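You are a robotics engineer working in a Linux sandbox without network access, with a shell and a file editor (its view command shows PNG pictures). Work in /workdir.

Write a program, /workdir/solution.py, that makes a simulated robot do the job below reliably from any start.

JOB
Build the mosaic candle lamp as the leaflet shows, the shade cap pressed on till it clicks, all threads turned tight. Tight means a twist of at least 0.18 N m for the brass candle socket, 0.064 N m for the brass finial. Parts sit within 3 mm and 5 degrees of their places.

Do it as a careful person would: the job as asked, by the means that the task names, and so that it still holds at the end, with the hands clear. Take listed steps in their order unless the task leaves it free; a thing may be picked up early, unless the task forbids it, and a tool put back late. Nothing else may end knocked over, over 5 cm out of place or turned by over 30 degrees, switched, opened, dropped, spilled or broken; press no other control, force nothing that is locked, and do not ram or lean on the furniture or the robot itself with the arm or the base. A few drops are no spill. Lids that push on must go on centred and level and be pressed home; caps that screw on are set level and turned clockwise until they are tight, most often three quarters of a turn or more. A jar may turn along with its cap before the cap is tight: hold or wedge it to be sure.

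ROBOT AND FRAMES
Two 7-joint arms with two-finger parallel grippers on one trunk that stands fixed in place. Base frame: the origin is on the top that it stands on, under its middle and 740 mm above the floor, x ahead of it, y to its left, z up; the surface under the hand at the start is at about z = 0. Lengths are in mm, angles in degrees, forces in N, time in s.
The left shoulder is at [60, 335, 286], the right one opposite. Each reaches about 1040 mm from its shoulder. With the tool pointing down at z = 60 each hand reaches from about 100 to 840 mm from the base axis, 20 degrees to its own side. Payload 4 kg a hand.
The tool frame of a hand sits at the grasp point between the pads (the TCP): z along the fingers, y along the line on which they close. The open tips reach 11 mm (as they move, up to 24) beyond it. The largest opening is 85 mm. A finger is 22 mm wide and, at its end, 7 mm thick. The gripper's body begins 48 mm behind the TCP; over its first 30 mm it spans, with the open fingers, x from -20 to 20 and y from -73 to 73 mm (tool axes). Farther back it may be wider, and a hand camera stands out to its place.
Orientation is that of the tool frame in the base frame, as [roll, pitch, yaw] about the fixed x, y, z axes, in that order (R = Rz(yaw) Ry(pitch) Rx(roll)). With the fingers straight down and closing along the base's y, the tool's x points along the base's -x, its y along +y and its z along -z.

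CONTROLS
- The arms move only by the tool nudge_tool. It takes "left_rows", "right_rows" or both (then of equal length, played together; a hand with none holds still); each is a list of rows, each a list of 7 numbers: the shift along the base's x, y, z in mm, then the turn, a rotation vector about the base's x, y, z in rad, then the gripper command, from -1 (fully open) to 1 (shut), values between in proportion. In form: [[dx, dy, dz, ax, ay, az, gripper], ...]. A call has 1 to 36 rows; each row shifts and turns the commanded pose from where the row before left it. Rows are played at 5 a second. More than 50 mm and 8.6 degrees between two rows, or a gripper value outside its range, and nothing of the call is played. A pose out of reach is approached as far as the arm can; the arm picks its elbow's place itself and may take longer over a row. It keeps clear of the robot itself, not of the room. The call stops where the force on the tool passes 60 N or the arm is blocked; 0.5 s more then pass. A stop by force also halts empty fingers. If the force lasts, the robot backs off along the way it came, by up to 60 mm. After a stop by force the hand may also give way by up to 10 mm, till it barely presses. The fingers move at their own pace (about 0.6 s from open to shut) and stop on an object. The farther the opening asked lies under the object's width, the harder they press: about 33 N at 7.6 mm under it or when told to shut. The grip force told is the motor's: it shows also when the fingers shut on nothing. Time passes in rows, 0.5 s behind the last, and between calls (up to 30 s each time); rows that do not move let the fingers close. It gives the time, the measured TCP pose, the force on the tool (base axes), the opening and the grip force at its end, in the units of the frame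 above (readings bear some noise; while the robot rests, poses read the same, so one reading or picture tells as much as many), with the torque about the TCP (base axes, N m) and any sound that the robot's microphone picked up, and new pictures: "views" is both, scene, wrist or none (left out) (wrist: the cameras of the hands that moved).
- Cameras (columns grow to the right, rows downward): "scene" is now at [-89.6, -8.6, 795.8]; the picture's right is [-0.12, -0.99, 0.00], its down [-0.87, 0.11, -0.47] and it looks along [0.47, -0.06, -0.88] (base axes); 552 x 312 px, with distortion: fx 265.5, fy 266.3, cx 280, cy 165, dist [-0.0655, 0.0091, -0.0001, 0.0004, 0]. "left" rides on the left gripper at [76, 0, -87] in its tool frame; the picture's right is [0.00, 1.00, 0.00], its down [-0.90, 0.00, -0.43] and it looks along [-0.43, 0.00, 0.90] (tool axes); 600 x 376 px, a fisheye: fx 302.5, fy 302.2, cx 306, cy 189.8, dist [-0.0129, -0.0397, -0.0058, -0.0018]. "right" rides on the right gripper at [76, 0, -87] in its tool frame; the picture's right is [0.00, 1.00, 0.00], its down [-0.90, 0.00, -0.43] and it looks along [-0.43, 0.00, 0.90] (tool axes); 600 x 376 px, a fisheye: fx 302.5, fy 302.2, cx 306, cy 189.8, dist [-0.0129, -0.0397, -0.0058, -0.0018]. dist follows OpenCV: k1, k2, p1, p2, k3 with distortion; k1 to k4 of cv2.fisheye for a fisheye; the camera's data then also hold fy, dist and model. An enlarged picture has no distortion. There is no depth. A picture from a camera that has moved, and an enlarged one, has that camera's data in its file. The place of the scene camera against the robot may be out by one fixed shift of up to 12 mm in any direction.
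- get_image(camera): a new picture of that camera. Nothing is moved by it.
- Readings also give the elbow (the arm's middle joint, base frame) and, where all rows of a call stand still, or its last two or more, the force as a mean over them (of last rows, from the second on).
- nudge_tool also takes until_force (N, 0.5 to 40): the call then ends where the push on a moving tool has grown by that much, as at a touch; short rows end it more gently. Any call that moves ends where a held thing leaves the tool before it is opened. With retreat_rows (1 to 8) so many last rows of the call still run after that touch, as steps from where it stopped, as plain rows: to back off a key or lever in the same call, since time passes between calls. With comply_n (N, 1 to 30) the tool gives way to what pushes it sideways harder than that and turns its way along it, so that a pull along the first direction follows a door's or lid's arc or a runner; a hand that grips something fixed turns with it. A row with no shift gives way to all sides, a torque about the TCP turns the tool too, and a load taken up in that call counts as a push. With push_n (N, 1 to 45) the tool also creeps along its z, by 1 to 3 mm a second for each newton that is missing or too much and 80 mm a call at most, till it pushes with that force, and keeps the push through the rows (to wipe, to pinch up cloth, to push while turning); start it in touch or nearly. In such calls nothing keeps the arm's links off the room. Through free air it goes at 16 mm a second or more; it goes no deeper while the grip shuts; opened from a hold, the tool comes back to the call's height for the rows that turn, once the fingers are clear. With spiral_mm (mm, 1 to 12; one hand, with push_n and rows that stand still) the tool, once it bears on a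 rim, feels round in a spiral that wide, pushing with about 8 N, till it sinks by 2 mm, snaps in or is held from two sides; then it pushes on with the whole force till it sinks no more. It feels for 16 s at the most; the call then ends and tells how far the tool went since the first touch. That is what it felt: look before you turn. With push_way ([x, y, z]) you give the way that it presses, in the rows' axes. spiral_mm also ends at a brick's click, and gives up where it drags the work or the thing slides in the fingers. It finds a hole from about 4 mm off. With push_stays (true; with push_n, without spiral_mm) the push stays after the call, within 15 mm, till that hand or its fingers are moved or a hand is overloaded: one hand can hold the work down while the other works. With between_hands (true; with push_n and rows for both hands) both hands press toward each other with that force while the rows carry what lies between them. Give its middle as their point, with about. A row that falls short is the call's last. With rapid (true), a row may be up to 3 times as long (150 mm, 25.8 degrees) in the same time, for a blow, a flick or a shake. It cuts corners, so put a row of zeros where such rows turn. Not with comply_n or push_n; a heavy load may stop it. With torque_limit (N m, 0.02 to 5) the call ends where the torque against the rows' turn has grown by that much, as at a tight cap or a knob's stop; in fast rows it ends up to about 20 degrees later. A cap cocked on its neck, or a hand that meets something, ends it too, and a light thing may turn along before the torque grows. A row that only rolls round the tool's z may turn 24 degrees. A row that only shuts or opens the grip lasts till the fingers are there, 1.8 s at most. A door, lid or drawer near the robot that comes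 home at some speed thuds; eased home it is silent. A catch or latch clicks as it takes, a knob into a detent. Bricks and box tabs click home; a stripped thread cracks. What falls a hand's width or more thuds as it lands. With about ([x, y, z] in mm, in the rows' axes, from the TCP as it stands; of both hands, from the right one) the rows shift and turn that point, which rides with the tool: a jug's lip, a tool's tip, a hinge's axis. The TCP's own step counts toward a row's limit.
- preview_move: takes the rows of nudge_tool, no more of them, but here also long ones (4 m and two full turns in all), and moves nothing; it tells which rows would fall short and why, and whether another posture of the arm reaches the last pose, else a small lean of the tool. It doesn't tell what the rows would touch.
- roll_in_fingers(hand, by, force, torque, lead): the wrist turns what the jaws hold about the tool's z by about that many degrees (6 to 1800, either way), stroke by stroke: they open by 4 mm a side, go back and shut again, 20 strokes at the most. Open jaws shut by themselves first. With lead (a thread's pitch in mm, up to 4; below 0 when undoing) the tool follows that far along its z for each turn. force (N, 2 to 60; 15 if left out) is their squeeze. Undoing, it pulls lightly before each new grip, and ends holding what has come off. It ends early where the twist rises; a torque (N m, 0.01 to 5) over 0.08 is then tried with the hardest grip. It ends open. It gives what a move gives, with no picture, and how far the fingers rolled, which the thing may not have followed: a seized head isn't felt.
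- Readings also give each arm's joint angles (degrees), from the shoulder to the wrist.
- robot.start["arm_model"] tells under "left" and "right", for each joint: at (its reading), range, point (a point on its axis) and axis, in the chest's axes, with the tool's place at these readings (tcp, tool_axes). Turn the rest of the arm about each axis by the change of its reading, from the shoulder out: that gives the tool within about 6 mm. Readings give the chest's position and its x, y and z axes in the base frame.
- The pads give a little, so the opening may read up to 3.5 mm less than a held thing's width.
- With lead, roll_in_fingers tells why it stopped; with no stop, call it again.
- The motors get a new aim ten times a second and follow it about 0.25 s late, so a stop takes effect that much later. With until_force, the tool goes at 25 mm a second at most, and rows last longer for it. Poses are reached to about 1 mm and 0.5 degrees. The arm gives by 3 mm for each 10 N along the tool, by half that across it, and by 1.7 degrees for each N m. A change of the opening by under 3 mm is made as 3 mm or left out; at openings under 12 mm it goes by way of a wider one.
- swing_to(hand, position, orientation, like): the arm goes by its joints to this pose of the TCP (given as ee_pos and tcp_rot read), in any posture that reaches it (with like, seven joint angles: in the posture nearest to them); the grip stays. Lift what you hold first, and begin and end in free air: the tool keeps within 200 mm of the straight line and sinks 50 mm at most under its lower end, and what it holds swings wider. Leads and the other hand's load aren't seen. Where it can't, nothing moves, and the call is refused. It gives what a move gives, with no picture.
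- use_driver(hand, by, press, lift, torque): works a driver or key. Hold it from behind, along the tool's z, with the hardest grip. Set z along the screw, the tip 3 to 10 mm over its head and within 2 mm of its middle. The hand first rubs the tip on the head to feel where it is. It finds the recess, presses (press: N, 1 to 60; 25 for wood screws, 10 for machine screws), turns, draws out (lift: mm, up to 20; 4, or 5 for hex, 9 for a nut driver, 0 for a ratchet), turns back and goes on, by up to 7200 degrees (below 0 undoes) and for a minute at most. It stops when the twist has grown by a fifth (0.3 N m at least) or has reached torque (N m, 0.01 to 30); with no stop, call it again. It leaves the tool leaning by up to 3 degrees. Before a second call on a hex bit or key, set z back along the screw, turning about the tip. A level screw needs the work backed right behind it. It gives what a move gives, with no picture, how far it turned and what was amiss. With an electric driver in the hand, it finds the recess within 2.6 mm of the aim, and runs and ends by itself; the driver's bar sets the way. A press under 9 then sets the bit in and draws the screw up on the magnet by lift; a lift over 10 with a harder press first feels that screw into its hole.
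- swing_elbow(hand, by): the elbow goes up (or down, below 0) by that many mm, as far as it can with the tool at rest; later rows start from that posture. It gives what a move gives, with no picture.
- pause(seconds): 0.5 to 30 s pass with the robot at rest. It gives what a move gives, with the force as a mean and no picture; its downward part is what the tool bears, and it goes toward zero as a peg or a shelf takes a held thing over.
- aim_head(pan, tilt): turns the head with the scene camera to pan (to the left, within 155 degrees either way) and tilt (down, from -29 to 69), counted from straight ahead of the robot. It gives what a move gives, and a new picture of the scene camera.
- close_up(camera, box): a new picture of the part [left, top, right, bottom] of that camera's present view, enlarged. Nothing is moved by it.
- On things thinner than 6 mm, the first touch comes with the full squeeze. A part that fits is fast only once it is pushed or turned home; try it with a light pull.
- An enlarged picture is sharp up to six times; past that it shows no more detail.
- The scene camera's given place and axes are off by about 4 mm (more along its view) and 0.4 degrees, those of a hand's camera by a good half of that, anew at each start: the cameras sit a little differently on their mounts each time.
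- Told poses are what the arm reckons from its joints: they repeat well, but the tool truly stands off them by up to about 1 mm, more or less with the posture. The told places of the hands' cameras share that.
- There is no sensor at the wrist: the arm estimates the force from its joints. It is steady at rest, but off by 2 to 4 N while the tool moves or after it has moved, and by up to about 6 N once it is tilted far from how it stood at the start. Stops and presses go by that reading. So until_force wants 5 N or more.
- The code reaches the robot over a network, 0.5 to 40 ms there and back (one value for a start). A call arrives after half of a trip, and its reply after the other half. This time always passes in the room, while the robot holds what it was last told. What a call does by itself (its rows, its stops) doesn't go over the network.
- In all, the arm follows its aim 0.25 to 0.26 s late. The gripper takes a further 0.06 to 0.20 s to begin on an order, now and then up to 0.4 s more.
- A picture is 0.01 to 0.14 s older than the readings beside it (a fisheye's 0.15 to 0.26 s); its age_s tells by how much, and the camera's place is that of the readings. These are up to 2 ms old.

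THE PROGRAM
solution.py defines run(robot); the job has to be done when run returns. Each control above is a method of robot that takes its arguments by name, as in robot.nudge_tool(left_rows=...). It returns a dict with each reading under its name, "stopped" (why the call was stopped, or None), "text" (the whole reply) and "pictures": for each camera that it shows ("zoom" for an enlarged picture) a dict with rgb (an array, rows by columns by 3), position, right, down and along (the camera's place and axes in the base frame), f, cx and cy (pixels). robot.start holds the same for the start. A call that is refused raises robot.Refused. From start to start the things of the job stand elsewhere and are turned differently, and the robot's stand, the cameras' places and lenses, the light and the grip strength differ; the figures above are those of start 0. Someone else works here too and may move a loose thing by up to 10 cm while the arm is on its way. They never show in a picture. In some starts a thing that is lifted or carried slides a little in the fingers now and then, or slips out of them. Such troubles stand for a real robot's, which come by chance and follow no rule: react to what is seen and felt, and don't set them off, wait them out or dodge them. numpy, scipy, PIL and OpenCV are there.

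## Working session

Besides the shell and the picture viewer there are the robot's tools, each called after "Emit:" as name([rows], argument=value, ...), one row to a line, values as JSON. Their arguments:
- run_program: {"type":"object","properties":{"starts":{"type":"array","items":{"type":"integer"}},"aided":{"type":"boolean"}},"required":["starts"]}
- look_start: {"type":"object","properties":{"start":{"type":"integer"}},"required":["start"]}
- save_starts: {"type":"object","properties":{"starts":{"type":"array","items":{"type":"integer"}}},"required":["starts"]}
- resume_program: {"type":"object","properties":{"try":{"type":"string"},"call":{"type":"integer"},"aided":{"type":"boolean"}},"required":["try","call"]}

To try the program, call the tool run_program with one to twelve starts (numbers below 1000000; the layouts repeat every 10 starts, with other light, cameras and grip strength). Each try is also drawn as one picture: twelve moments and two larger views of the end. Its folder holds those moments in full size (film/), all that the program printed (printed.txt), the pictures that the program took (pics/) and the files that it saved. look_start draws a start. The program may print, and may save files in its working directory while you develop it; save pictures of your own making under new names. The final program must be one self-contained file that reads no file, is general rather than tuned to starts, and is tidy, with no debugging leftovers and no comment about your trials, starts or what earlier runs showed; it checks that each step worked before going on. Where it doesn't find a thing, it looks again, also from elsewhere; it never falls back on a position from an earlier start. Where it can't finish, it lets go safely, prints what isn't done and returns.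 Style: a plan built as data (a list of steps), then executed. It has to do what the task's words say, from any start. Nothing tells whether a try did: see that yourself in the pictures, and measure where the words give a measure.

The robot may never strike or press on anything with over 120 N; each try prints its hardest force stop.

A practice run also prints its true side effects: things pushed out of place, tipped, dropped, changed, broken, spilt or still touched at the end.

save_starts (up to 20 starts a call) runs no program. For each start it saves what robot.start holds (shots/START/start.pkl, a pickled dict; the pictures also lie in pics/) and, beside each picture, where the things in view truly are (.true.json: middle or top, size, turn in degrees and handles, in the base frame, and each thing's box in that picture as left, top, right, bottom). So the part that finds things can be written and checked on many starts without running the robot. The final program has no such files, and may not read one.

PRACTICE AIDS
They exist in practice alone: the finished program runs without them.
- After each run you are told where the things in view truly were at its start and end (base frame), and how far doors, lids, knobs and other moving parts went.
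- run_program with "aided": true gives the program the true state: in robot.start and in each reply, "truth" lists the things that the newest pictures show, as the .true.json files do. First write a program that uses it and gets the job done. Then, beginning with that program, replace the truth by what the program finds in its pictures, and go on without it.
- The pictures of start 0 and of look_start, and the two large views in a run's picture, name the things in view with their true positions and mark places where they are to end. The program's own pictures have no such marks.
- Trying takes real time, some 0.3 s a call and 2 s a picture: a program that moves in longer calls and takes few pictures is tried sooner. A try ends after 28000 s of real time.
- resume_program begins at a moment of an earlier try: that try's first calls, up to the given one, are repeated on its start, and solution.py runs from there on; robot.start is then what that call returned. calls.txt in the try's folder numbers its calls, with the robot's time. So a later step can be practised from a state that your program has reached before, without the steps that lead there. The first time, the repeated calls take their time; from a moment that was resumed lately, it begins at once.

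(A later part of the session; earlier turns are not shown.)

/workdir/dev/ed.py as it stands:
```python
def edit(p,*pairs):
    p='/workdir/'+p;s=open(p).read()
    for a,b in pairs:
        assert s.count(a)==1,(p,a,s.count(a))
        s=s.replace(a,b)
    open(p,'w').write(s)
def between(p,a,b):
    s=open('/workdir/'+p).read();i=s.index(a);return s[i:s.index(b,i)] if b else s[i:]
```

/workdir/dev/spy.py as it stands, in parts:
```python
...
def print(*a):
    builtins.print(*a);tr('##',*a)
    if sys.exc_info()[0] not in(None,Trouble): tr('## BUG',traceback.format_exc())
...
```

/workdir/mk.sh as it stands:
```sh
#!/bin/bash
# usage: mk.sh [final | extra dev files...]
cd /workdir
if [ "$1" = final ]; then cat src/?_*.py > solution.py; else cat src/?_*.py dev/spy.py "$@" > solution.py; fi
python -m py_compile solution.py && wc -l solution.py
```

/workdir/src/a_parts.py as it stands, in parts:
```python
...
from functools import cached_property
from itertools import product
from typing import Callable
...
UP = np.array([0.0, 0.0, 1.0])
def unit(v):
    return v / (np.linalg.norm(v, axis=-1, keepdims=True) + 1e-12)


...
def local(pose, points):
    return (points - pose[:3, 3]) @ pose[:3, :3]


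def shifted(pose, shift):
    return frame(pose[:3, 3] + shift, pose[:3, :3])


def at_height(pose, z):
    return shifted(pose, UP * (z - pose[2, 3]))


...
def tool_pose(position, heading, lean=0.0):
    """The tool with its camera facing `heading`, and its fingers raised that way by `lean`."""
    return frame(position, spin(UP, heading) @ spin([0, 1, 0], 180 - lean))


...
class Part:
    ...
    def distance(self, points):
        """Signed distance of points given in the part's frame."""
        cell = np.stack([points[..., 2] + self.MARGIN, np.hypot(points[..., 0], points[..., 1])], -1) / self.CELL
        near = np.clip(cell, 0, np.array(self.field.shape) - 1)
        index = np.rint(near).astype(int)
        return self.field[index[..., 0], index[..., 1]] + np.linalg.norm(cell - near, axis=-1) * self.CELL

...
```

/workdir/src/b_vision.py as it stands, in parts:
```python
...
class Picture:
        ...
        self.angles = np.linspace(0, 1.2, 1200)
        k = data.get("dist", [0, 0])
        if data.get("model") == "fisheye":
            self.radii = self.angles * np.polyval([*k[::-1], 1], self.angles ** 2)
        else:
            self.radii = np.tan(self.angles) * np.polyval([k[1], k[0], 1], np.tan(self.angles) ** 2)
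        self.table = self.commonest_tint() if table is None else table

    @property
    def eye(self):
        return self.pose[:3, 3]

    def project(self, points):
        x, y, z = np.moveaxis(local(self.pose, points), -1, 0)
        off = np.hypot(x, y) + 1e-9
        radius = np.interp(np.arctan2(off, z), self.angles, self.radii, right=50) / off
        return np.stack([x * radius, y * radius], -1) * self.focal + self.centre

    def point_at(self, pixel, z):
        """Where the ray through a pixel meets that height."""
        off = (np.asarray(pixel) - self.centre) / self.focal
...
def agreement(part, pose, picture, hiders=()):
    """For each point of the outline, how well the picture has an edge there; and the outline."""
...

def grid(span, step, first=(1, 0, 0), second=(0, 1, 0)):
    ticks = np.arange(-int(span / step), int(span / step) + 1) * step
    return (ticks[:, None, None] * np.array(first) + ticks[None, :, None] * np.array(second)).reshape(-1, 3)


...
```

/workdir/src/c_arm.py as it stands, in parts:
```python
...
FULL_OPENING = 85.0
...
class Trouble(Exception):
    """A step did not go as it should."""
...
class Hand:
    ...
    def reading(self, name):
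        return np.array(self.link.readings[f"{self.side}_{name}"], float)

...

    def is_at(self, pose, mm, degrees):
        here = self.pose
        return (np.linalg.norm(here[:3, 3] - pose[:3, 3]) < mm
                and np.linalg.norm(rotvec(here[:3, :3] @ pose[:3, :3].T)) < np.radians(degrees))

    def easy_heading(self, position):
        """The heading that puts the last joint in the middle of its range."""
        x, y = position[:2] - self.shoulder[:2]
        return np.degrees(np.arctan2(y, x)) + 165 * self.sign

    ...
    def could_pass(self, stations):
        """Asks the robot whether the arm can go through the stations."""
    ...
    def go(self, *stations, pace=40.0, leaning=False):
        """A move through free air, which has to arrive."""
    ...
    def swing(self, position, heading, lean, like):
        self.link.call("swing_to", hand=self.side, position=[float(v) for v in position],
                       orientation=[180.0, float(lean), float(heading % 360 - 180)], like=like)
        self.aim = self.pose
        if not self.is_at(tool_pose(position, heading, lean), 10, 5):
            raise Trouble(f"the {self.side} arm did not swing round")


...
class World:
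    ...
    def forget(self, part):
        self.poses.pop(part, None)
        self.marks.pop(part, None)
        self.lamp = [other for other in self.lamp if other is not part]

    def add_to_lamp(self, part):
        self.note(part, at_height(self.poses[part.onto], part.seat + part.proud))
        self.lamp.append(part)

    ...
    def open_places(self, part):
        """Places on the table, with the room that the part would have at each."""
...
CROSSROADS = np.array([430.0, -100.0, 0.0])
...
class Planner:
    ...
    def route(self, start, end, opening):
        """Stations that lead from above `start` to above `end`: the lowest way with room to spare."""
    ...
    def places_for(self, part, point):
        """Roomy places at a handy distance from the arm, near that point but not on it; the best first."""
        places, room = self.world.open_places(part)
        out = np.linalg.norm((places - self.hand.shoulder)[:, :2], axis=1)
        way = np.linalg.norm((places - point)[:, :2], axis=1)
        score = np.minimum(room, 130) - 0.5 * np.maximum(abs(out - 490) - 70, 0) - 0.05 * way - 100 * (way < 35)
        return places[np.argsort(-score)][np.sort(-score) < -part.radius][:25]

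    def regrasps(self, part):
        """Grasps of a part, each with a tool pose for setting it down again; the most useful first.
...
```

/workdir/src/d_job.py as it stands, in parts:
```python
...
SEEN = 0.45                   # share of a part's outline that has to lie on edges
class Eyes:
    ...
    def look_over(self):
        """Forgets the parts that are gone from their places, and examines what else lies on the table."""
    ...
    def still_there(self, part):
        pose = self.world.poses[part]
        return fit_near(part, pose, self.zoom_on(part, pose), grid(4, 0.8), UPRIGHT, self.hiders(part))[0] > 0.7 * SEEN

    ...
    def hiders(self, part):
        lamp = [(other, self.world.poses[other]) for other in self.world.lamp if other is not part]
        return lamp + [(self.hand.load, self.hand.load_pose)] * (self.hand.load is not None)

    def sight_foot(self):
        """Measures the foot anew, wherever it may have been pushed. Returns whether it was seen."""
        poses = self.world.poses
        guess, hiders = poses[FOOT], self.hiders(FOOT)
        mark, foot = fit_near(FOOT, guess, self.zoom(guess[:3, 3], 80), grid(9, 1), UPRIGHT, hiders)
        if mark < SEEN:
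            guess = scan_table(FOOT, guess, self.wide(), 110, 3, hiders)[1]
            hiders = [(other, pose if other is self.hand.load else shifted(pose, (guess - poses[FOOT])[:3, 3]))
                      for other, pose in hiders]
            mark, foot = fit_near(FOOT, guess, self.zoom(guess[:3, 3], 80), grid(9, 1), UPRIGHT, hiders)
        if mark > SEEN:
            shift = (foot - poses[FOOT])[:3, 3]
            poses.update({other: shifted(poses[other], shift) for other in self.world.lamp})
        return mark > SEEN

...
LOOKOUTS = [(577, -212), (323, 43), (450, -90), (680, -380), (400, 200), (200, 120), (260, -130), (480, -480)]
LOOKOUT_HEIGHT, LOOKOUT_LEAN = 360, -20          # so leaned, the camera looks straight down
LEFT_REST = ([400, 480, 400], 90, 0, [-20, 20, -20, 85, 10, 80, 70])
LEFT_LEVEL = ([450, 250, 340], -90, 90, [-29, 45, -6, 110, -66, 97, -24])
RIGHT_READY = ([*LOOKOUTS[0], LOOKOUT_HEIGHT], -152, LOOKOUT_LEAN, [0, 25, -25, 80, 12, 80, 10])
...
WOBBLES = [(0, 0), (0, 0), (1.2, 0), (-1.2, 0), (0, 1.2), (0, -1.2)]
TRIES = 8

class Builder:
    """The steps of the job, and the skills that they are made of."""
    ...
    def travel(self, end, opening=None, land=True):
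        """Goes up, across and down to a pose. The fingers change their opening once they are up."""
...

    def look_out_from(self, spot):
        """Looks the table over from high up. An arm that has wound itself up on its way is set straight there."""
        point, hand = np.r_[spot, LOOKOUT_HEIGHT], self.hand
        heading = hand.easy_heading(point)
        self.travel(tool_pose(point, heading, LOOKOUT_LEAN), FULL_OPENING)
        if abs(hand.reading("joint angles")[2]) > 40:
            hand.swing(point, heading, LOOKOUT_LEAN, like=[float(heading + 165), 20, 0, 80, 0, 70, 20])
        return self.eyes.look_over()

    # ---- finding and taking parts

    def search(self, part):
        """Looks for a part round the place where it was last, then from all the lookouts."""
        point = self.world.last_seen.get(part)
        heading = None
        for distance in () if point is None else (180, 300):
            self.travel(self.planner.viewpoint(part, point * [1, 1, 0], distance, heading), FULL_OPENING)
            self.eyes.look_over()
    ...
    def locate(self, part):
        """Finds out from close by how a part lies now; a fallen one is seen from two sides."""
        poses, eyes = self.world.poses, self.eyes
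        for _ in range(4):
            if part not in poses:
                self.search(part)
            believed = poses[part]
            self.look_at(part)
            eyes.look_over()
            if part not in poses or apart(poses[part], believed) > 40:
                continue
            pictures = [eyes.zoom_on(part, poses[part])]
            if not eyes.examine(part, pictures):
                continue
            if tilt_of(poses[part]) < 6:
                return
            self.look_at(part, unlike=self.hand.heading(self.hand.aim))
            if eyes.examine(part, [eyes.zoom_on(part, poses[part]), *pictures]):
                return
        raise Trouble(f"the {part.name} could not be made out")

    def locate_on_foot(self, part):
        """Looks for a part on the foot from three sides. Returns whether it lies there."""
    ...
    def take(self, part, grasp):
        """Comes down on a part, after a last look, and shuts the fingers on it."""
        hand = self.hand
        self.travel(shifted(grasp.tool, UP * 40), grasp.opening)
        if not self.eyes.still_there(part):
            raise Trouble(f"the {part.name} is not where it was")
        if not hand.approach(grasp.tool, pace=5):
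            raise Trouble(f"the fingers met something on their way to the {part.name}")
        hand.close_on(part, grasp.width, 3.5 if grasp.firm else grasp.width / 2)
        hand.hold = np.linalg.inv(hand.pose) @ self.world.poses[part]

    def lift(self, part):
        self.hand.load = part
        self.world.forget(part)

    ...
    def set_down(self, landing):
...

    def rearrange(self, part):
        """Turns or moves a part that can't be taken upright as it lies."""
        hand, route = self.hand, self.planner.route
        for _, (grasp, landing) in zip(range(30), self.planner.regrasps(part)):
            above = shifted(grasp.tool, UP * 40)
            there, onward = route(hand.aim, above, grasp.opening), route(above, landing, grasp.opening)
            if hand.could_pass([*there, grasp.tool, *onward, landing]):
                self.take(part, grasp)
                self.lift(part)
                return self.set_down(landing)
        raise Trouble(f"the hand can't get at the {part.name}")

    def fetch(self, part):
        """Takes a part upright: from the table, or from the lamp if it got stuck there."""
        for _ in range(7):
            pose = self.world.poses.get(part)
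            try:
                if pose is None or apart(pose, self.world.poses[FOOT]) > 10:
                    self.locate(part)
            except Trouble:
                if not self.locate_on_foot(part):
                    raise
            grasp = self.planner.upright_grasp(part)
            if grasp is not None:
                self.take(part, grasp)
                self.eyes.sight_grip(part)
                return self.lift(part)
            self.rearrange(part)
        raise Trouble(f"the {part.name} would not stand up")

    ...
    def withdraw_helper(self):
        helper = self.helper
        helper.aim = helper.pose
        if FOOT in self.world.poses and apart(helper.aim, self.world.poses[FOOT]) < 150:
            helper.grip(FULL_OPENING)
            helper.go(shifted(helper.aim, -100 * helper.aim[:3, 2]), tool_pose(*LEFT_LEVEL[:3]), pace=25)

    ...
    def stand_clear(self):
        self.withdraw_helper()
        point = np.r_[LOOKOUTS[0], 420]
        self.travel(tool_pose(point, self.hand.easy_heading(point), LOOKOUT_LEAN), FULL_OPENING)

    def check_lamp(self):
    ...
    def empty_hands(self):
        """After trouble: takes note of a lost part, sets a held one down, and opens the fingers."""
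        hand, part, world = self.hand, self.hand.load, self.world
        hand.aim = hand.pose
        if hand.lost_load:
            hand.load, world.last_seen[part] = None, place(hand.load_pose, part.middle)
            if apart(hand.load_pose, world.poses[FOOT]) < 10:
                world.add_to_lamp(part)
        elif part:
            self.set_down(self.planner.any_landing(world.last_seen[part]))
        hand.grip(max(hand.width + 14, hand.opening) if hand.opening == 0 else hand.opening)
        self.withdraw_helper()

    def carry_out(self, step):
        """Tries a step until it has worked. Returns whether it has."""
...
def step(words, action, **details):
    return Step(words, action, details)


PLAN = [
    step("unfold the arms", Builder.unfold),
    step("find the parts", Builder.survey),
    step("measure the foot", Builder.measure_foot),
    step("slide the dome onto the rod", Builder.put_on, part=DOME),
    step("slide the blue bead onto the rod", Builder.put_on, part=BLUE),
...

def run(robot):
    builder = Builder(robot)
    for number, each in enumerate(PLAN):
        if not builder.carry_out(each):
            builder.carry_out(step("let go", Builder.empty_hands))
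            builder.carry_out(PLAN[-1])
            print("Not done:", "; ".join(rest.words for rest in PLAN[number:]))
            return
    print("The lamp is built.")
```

```bash
cd /workdir && grep -n "While trying" runs/029_start1031/trace.txt | cut -c1-150 | tail -12; n=$(grep -n "fell short" runs/029_start1031/trace.txt | head -1 | cut -d: -f1); sed -n "$((n-60)),$((n+8))p" runs/029_start1031/trace.txt | grep -v "close_up\|get_image\|   >" | sed -E 's/F \[[^]]*\] Tz \S+//; s/ +/ /g' | cut -c1-170; python - <<'E'
import re,glob,collections,numpy as np
D=collections.defaultdict(list)
for f in glob.glob('/workdir/runs/029_*/trace.txt')+glob.glob('/workdir/runs/024_*/trace.txt'):
    for l in open(f):
        m=re.match(r'  #\d+ \S+ r \d+ .* q \[(.*?)\] el (\d+) (\S+)',l)
        if m:
            q=[int(v) for v in m.group(1).split(',')];D['<'.join(m.group(3).split('<')[:3])].append(abs(q[2]))
for k,v in sorted(D.items()):
    if max(v)>45: print(k,len(v),np.percentile(v,[50,90,100]),sum(np.array(v)>70))
E
```

```text
50:## While trying to measure the foot: the pictures of the foot do not agree.
82:## While trying to slide the dome onto the rod: the dome slipped out of the fingers.
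293:## While trying to slide the shade ring onto the rod: the shade ring slipped out of the fingers.
488:## While trying to set the shade in its ring: the shade slipped out of the fingers.
620:## While trying to start the finial on the cap: the finial slipped out of the fingers.
634:## While trying to start the finial on the cap: the right hand did not arrive: it fell short.
646:## While trying to start the finial on the cap: the right hand did not arrive: it fell short.
658:## While trying to start the finial on the cap: the right hand did not arrive: it fell short.
670:## While trying to start the finial on the cap: the right hand did not arrive: it fell short.
682:## While trying to start the finial on the cap: the right hand did not arrive: it fell short.
694:## While trying to start the finial on the cap: the right hand did not arrive: it fell short.
706:## While trying to start the finial on the cap: the right hand did not arrive: it fell short.
 #387 707.5 r 3 [423.4, -171.8, 259.8] [-180, 0, 39] w 52.1 32 q [29, 15, 8, 98, -2, 67, 18] el 692 approach<sink<lower_onto_lamp<put_on 
 #388 709.1 r 1 [423.3, -171.8, 259.9] [-180, 0, 39] w 67.9 0 q [29, 15, 8, 98, -2, 67, 18] el 692 grip<let_go<put_on<carry 
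 #389 710.0 r 2 [423.9, -172.0, 282.3] [-180, 0, 39] w 67.9 0 q [29, 14, 7, 96, -2, 71, 18] el 695 travel<round_the_lamp<inspect 
 #390 711.4 r 4 [464.1, -137.0, 305.8] [180, 0, 39] w 84.7 0 q [30, 19, 7, 83, -2, 78, 16] el 682 travel<round_the_lamp<inspect 
CHANGE brass shade cap [422.0, -174.0, 254.0] -> [422.0, -174.0, 252.0] tilt 0
=== TRUE brass shade cap [422.0, -174.0, 252.0] [234.0, 270.0] tilt 0 yaw -14.0 foot [421.0, -175.0, 68.0] 117.0
=== STEP press the cap until it clicks after call 393
 #394 714.5 r 3 [421.2, -172.6, 304.4] [180, 0, 39] w 14.0 0 q [29, 12, 7, 93, -1, 75, 18] el 697 travel<press_home 
 #395 715.4 r 2 [422.1, -172.3, 288.7] [-180, 0, 39] w 14.0 0 q [29, 13, 7, 95, -2, 72, 18] el 695 press_home<carry 
 #396 719.9 r 19 [423.2, -171.6, 283.7] [180, 0, 39] w 14.0 0 q [29, 13, 7, 96, -2, 71, 18] el 695 press_home<carry row 19 : the force on the tool changed by as much as w
 #397 720.8 r 2 [421.8, -172.2, 304.2] [-180, 0, 39] w 14.0 0 q [28, 12, 7, 93, -2, 75, 18] el 696 press_home<carry 
 #398 722.0 r 3 [464.4, -137.3, 304.5] [-180, 0, 39] w 84.7 0 q [30, 20, 6, 83, -2, 78, 16] el 681 travel<round_the_lamp<inspect 
=== TRUE brass shade cap [422.0, -174.0, 251.0] [233.0, 269.0] tilt 0 yaw -14.0 foot [421.0, -175.0, 68.0] 117.0
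=== STEP start the finial on the cap after call 401
 #402 728.2 r 18 [306.2, -138.1, 128.9] [180, 20, 136] w 84.7 0 q [47, 20, -12, 127, 35, 44, 50] el 681 travel<look_at<locate 
 #406 preview every row is in reach
 #407 733.1 r 5 [307.0, -138.3, 250.3] [180, 20, 136] w 84.7 0 q [42, 7, -16, 115, 24, 65, 67] el 704 travel<take<rearrange 
 #408 735.1 r 7 [311.7, -143.6, 250.3] [180, 6, 91] w 44.8 0 q [34, 8, -8, 110, 6, 66, 46] el 702 travel<take<rearrange 
 #409 737.0 r 7 [318.3, -150.3, 250.2] [-180, -11, 37] w 44.8 0 q [29, -3, -4, 122, -1, 50, 4] el 706 travel<take<rearrange 
 #410 739.4 r 7 [324.3, -155.8, 250.1] [-180, -28, -16] w 44.8 0 q [31, 0, -28, 126, 35, 52, -96] el 707 travel<take<rearrange 
 #411 741.4 r 7 [327.0, -158.4, 109.9] [180, -35, -39] w 44.8 0 q [50, 30, -20, 130, 58, 53, -158] el 650 travel<take<rearrange 
 #412 742.4 r 2 [326.0, -158.6, 75.0] [180, -35, -39] w 44.8 0 q [51, 36, -19, 131, 65, 50, -166] el 627 travel<take<rearrange 
 #415 746.0 r 9 [328.0, -157.7, 35.0] [180, -35, -39] w 44.8 0 q [54, 43, -15, 132, 72, 47, -175] el 594 approach<take<rearrange<fetch 
 #416 747.2 r 1 [328.3, -157.4, 35.2] [-180, -35, -39] w 24.5 32 q [54, 43, -15, 132, 72, 47, -175] el 594 grip<close_on<take<rearrange<fetch 
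## DROP finial [ 327.6 -158. 115. ]
 #417 755.9 r 36 [341.0, -5.3, 215.8] [-180, -35, 156] w 0.0 22 q [170, -65, 93, 87, 30, 83, 82] el 471 travel<set_down<rearrange<fetch thud 
 #418 756.6 r 1 [341.1, -5.4, 216.3] [-180, -35, 156] w 0.0 22 q [170, -65, 93, 88, 30, 83, 82] el 471 travel<set_down<rearrange 
## While trying to start the finial on the cap: the finial slipped out of the fingers.
 #419 757.7 r 1 [341.1, -5.4, 216.3] [-180, -35, 156] w 14.0 0 q [170, -65, 93, 88, 30, 83, 82] el 471 grip<empty_hands<carry 
 #420 759.8 r 7 [336.6, -2.5, 196.9] [-180, -16, 107] w 84.7 0 q [168, -38, 106, 109, 30, 51, 34] el 622 travel<search<locate 
 #421 761.5 r 7 [334.1, -0.9, 186.9] [-180, -7, 85] w 84.7 0 q [175, -49, 93, 108, 53, 69, -13] el 565 travel<search<locate 
 #422 763.5 r 7 [464.3, -138.5, 334.2] [-180, 0, 39] w 84.7 0 q [159, -38, 96, 80, 38, 94, -19] el 619 travel<round_the_lamp<locate_on_foot 
CHANGE brass finial [336.0, -166.0, 20.0] -> [338.0, -164.0, 20.0] tilt 0
 #425 767.5 r 12 [394.9, -123.6, 332.7] [179, 0, 119] w 84.7 0 q [159, -46, 75, 91, 46, 100, 40] el 582 travel<round_the_lamp<locate_on_foot 
 #428 773.6 r 22 [464.3, -207.6, 333.1] [-180, 0, -41] w 84.7 0 q [152, -23, 118, 85, 20, 84, -76] el 674 travel<round_the_lamp<locate_on_foot 
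## While trying to start the finial on the cap: the right hand did not arrive: it fell short.
 #431 795.8 r 1 [464.2, -207.6, 333.0] [-180, 0, -41] w 84.7 0 q [152, -23, 118, 85, 20, 84, -76] el 674 grip<empty_hands<carry 
 #432 799.0 r 18 [348.4, -25.5, 286.3] [-180, 0, 53] w 84.7 0 q [175, -42, 91, 93, 42, 87, -33] el 604 travel<search<locate 
 #433 800.8 r 6 [465.0, -138.1, 333.1] [-180, 0, 39] w 84.7 0 q [160, -42, 91, 80, 42, 97, -23] el 602 travel<round_the_lamp<locate_on_foot 
 #436 804.8 r 12 [394.3, -125.1, 333.6] [180, 0, 119] w 84.7 0 q [158, -45, 76, 91, 44, 99, 41] el 586 travel<round_the_lamp<locate_on_foot 
 #439 810.9 r 22 [463.8, -209.2, 333.4] [-180, 0, -41] w 84.7 0 q [153, -23, 120, 85, 20, 84, -75] el 675 travel<round_the_lamp<locate_on_foot 
approach<set_down<rearrange 7 [20.  52.4 53. ] 0
approach<sink<lower_onto_lamp 185 [12. 20. 71.] 1
approach<surround<tighten 28 [47.  78.6 86. ] 5
approach<take<fetch 110 [11.  22.1 60. ] 0
grip<close_on<take 118 [11.5 23.3 60. ] 0
grip<empty_hands<carry 99 [ 14.  27. 120.] 8
grip<let_go<put_on 63 [12. 18. 68.] 0
grip<let_go<set_down 7 [20.  52.4 53. ] 0
line_up<lower_onto_lamp<put_on 193 [12. 20. 71.] 1
press_home<carry 21 [ 6. 68. 69.] 0
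screw<put_on<carry 14 [45.5 53.4 54. ] 0
screw<tighten<carry 42 [32.5 70.7 83. ] 5
swing_elbow 12 [18.5 52.3 63. ] 0
travel<carry_to_lamp<lower_onto_lamp 213 [12. 19. 72.] 1
travel<look_at<locate 149 [14. 28. 62.] 0
travel<press_home 7 [ 6.  38.2 70. ] 0
travel<round_the_lamp<inspect 255 [14.  37.6 68. ] 0
travel<round_the_lamp<locate_on_foot 30 [ 76.  119.1 120. ] 21
travel<search<locate 47 [ 14.   93.4 106. ] 8
travel<set_down<rearrange 37 [22.  62.4 93. ] 2
travel<stand_clear 16 [15. 21. 98.] 1
travel<surround<tighten 28 [49.5 79.9 88. ] 5
travel<take<fetch 113 [12.  25.6 62. ] 0
travel<take<rearrange 24 [18.  54.8 89. ] 1
unfold<carry 10 [74.5 88.1 89. ] 6
unwind<screw<put_on 13 [14.  39.6 63. ] 0
unwind<screw<tighten 18 [20.5 57.9 62. ] 0
```

```bash
cd /workdir/dev && cp -r ../src ../src_029 && python - <<'E'
from ed import *
edit('src/b_vision.py',
('''def grid(span, step,''','''def shows_through(part, pose, picture, others):
    """How well the picture has those edges of other parts that this part, so posed, would hide."""
    hidden = []
    for other, other_pose in others:
        matches, edges = agreement(other, other_pose, picture, [each for each in others if each[0] is not other])
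        path = edges.points[:, None] + unit(picture.eye - edges.points)[:, None] * np.arange(3, 200, 2)[:, None]
        hidden += list(matches[part.distance(local(pose, path)).min(1) < -1])
    return sum(hidden) / max(len(hidden), 8)


def grid(span, step,'''))
edit('src/c_arm.py',
('''    def is_at(self, pose, mm, degrees):''','''    @property
    def wound_up(self):
        return abs(self.reading("joint angles")[2]) > 40

    def is_at(self, pose, mm, degrees):'''),
('''        """Roomy places at a handy distance from the arm, near that point but not on it; the best first."""
        places, room = self.world.open_places(part)
        out = np.linalg.norm((places - self.hand.shoulder)[:, :2], axis=1)
        way = np.linalg.norm((places - point)[:, :2], axis=1)
        score = np.minimum(room, 130) - 0.5 * np.maximum(abs(out - 490) - 70, 0) - 0.05 * way - 100 * (way < 35)
''','''        """Roomy places handy for the arm and well ahead of the mast, near that point but not on it; the best first."""
        places, room = self.world.open_places(part)
        out = np.linalg.norm((places - self.hand.shoulder)[:, :2], axis=1)
        way = np.linalg.norm((places - point)[:, :2], axis=1)
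        awkward = 0.5 * np.maximum(abs(out - 490) - 70, 0) + np.maximum(300 - places[:, 0], 0)
        score = np.minimum(room, 130) - awkward - 0.05 * way - 100 * (way < 35)
'''))
edit('src/d_job.py',
('''            if mark > SEEN:
                return pose
        return None
''','''            if mark > SEEN and mark > shows_through(part, pose, picture, self.hiders(part)) + 0.25:
                return pose
        return None
'''),
(between('src/d_job.py','    def look_out_from(','    # ---- finding and taking'),'''    def rise_over(self, spot, height):
        """Goes to a place high over the table. An arm that has wound itself up on its way is set straight there."""
        point, hand = np.r_[spot, height], self.hand
        heading = hand.easy_heading(point)
        try:
            self.travel(tool_pose(point, heading, LOOKOUT_LEAN), FULL_OPENING)
        except Trouble:
            if not hand.wound_up:
                raise
            hand.go(at_height(hand.aim, height))
        if hand.wound_up:
            hand.swing(point, heading, LOOKOUT_LEAN, like=[float(heading + 165), 20, 0, 80, 0, 70, 20])

    def straighten(self):
        if self.hand.wound_up:
            self.rise_over(LOOKOUTS[0], CLEAR_HEIGHT)

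    def look_out_from(self, spot):
        self.rise_over(spot, LOOKOUT_HEIGHT)
        return self.eyes.look_over()

'''),
('''LOOKOUT_HEIGHT, LOOKOUT_LEAN = 360, -20          # so leaned, the camera looks straight down
''','''LOOKOUT_HEIGHT, LOOKOUT_LEAN = 360, -20          # so leaned, the camera looks straight down
CLEAR_HEIGHT = 420
'''),
('''        poses, eyes = self.world.poses, self.eyes
        for _ in range(4):
''','''        poses, eyes = self.world.poses, self.eyes
        self.straighten()
        for _ in range(4):
'''),
('''        if not self.eyes.still_there(part):
''','''        if not self.eyes.still_there(part):
            self.world.forget(part)
'''),
(between('src/d_job.py','    def rearrange(','    def fetch('),'''    def can_move(self, grasp, landing):
        """Whether the arm can go to a grasp, from there to a landing, and away again."""
        above = shifted(grasp.tool, UP * 40)
        away = tool_pose(CROSSROADS + UP * LOOKOUT_HEIGHT, self.hand.easy_heading(CROSSROADS))
        try:
            there, onward, back = (self.planner.route(start, end, grasp.opening)
                                   for start, end in ((self.hand.aim, above), (above, landing), (landing, away)))
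        except Trouble:
            return False
        return self.hand.could_pass([*there, grasp.tool, *onward, landing, *back])

    def rearrange(self, part):
        """Turns or moves a part that can't be taken upright as it lies."""
        for grasp, landing in islice(self.planner.regrasps(part), 30):
            if self.can_move(grasp, landing):
                self.take(part, grasp)
                self.lift(part)
                return self.set_down(landing)
        raise Trouble(f"the hand can't get at the {part.name}")

'''),
('''                if not self.locate_on_foot(part):
                    raise
''','''                if not self.locate_on_foot(part):
                    self.world.add_to_lamp(part)      # the one place left, where the next try looks for it
                    raise
'''),
('''        point = np.r_[LOOKOUTS[0], 420]
        self.travel(tool_pose(point, self.hand.easy_heading(point), LOOKOUT_LEAN), FULL_OPENING)
''','''        self.rise_over(LOOKOUTS[0], CLEAR_HEIGHT)
'''),
('''if hand.opening == 0 else hand.opening)
        self.withdraw_helper()
''','''if hand.opening == 0 else hand.opening)
        self.withdraw_helper()
        self.straighten()
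'''),
('''            builder.carry_out(PLAN[-1])
            print("Not done:", "; ".join(rest.words for rest in PLAN[number:]))
''','''            left = PLAN[number:-1] if builder.carry_out(PLAN[-1]) else PLAN[number:]
            print("Not done:", "; ".join(rest.words for rest in left) or "nothing")
'''))
edit('src/a_parts.py',('from itertools import product','from itertools import islice, product'))
E
cd .. && ./mk.sh dev/drop.py && cd dev && timeout 550 python mc.py 10 | tail -15
```

```text
1742 solution.py
1.0 cpu [0.5 0.8 1.8]
```

```bash
cd /workdir/dev && python - <<'E'
from ed import *
edit('src/d_job.py',
(between('src/d_job.py','def run(robot):',None),'''def run(robot):
    builder, left = Builder(robot), list(PLAN)
    while left and builder.carry_out(left[0]):
        left.pop(0)
    if left:
        builder.carry_out(step("let go", Builder.empty_hands))
        if builder.carry_out(left[-1]):
            left.pop()
    print("Not done: " + "; ".join(each.words for each in left) if left else "The lamp is built.")
'''),
('TRIES = 8','TRIES = 10'))
E
cd .. && ./mk.sh dev/drop.py && rm -rf runs/*/pics
```

```text
1742 solution.py
```

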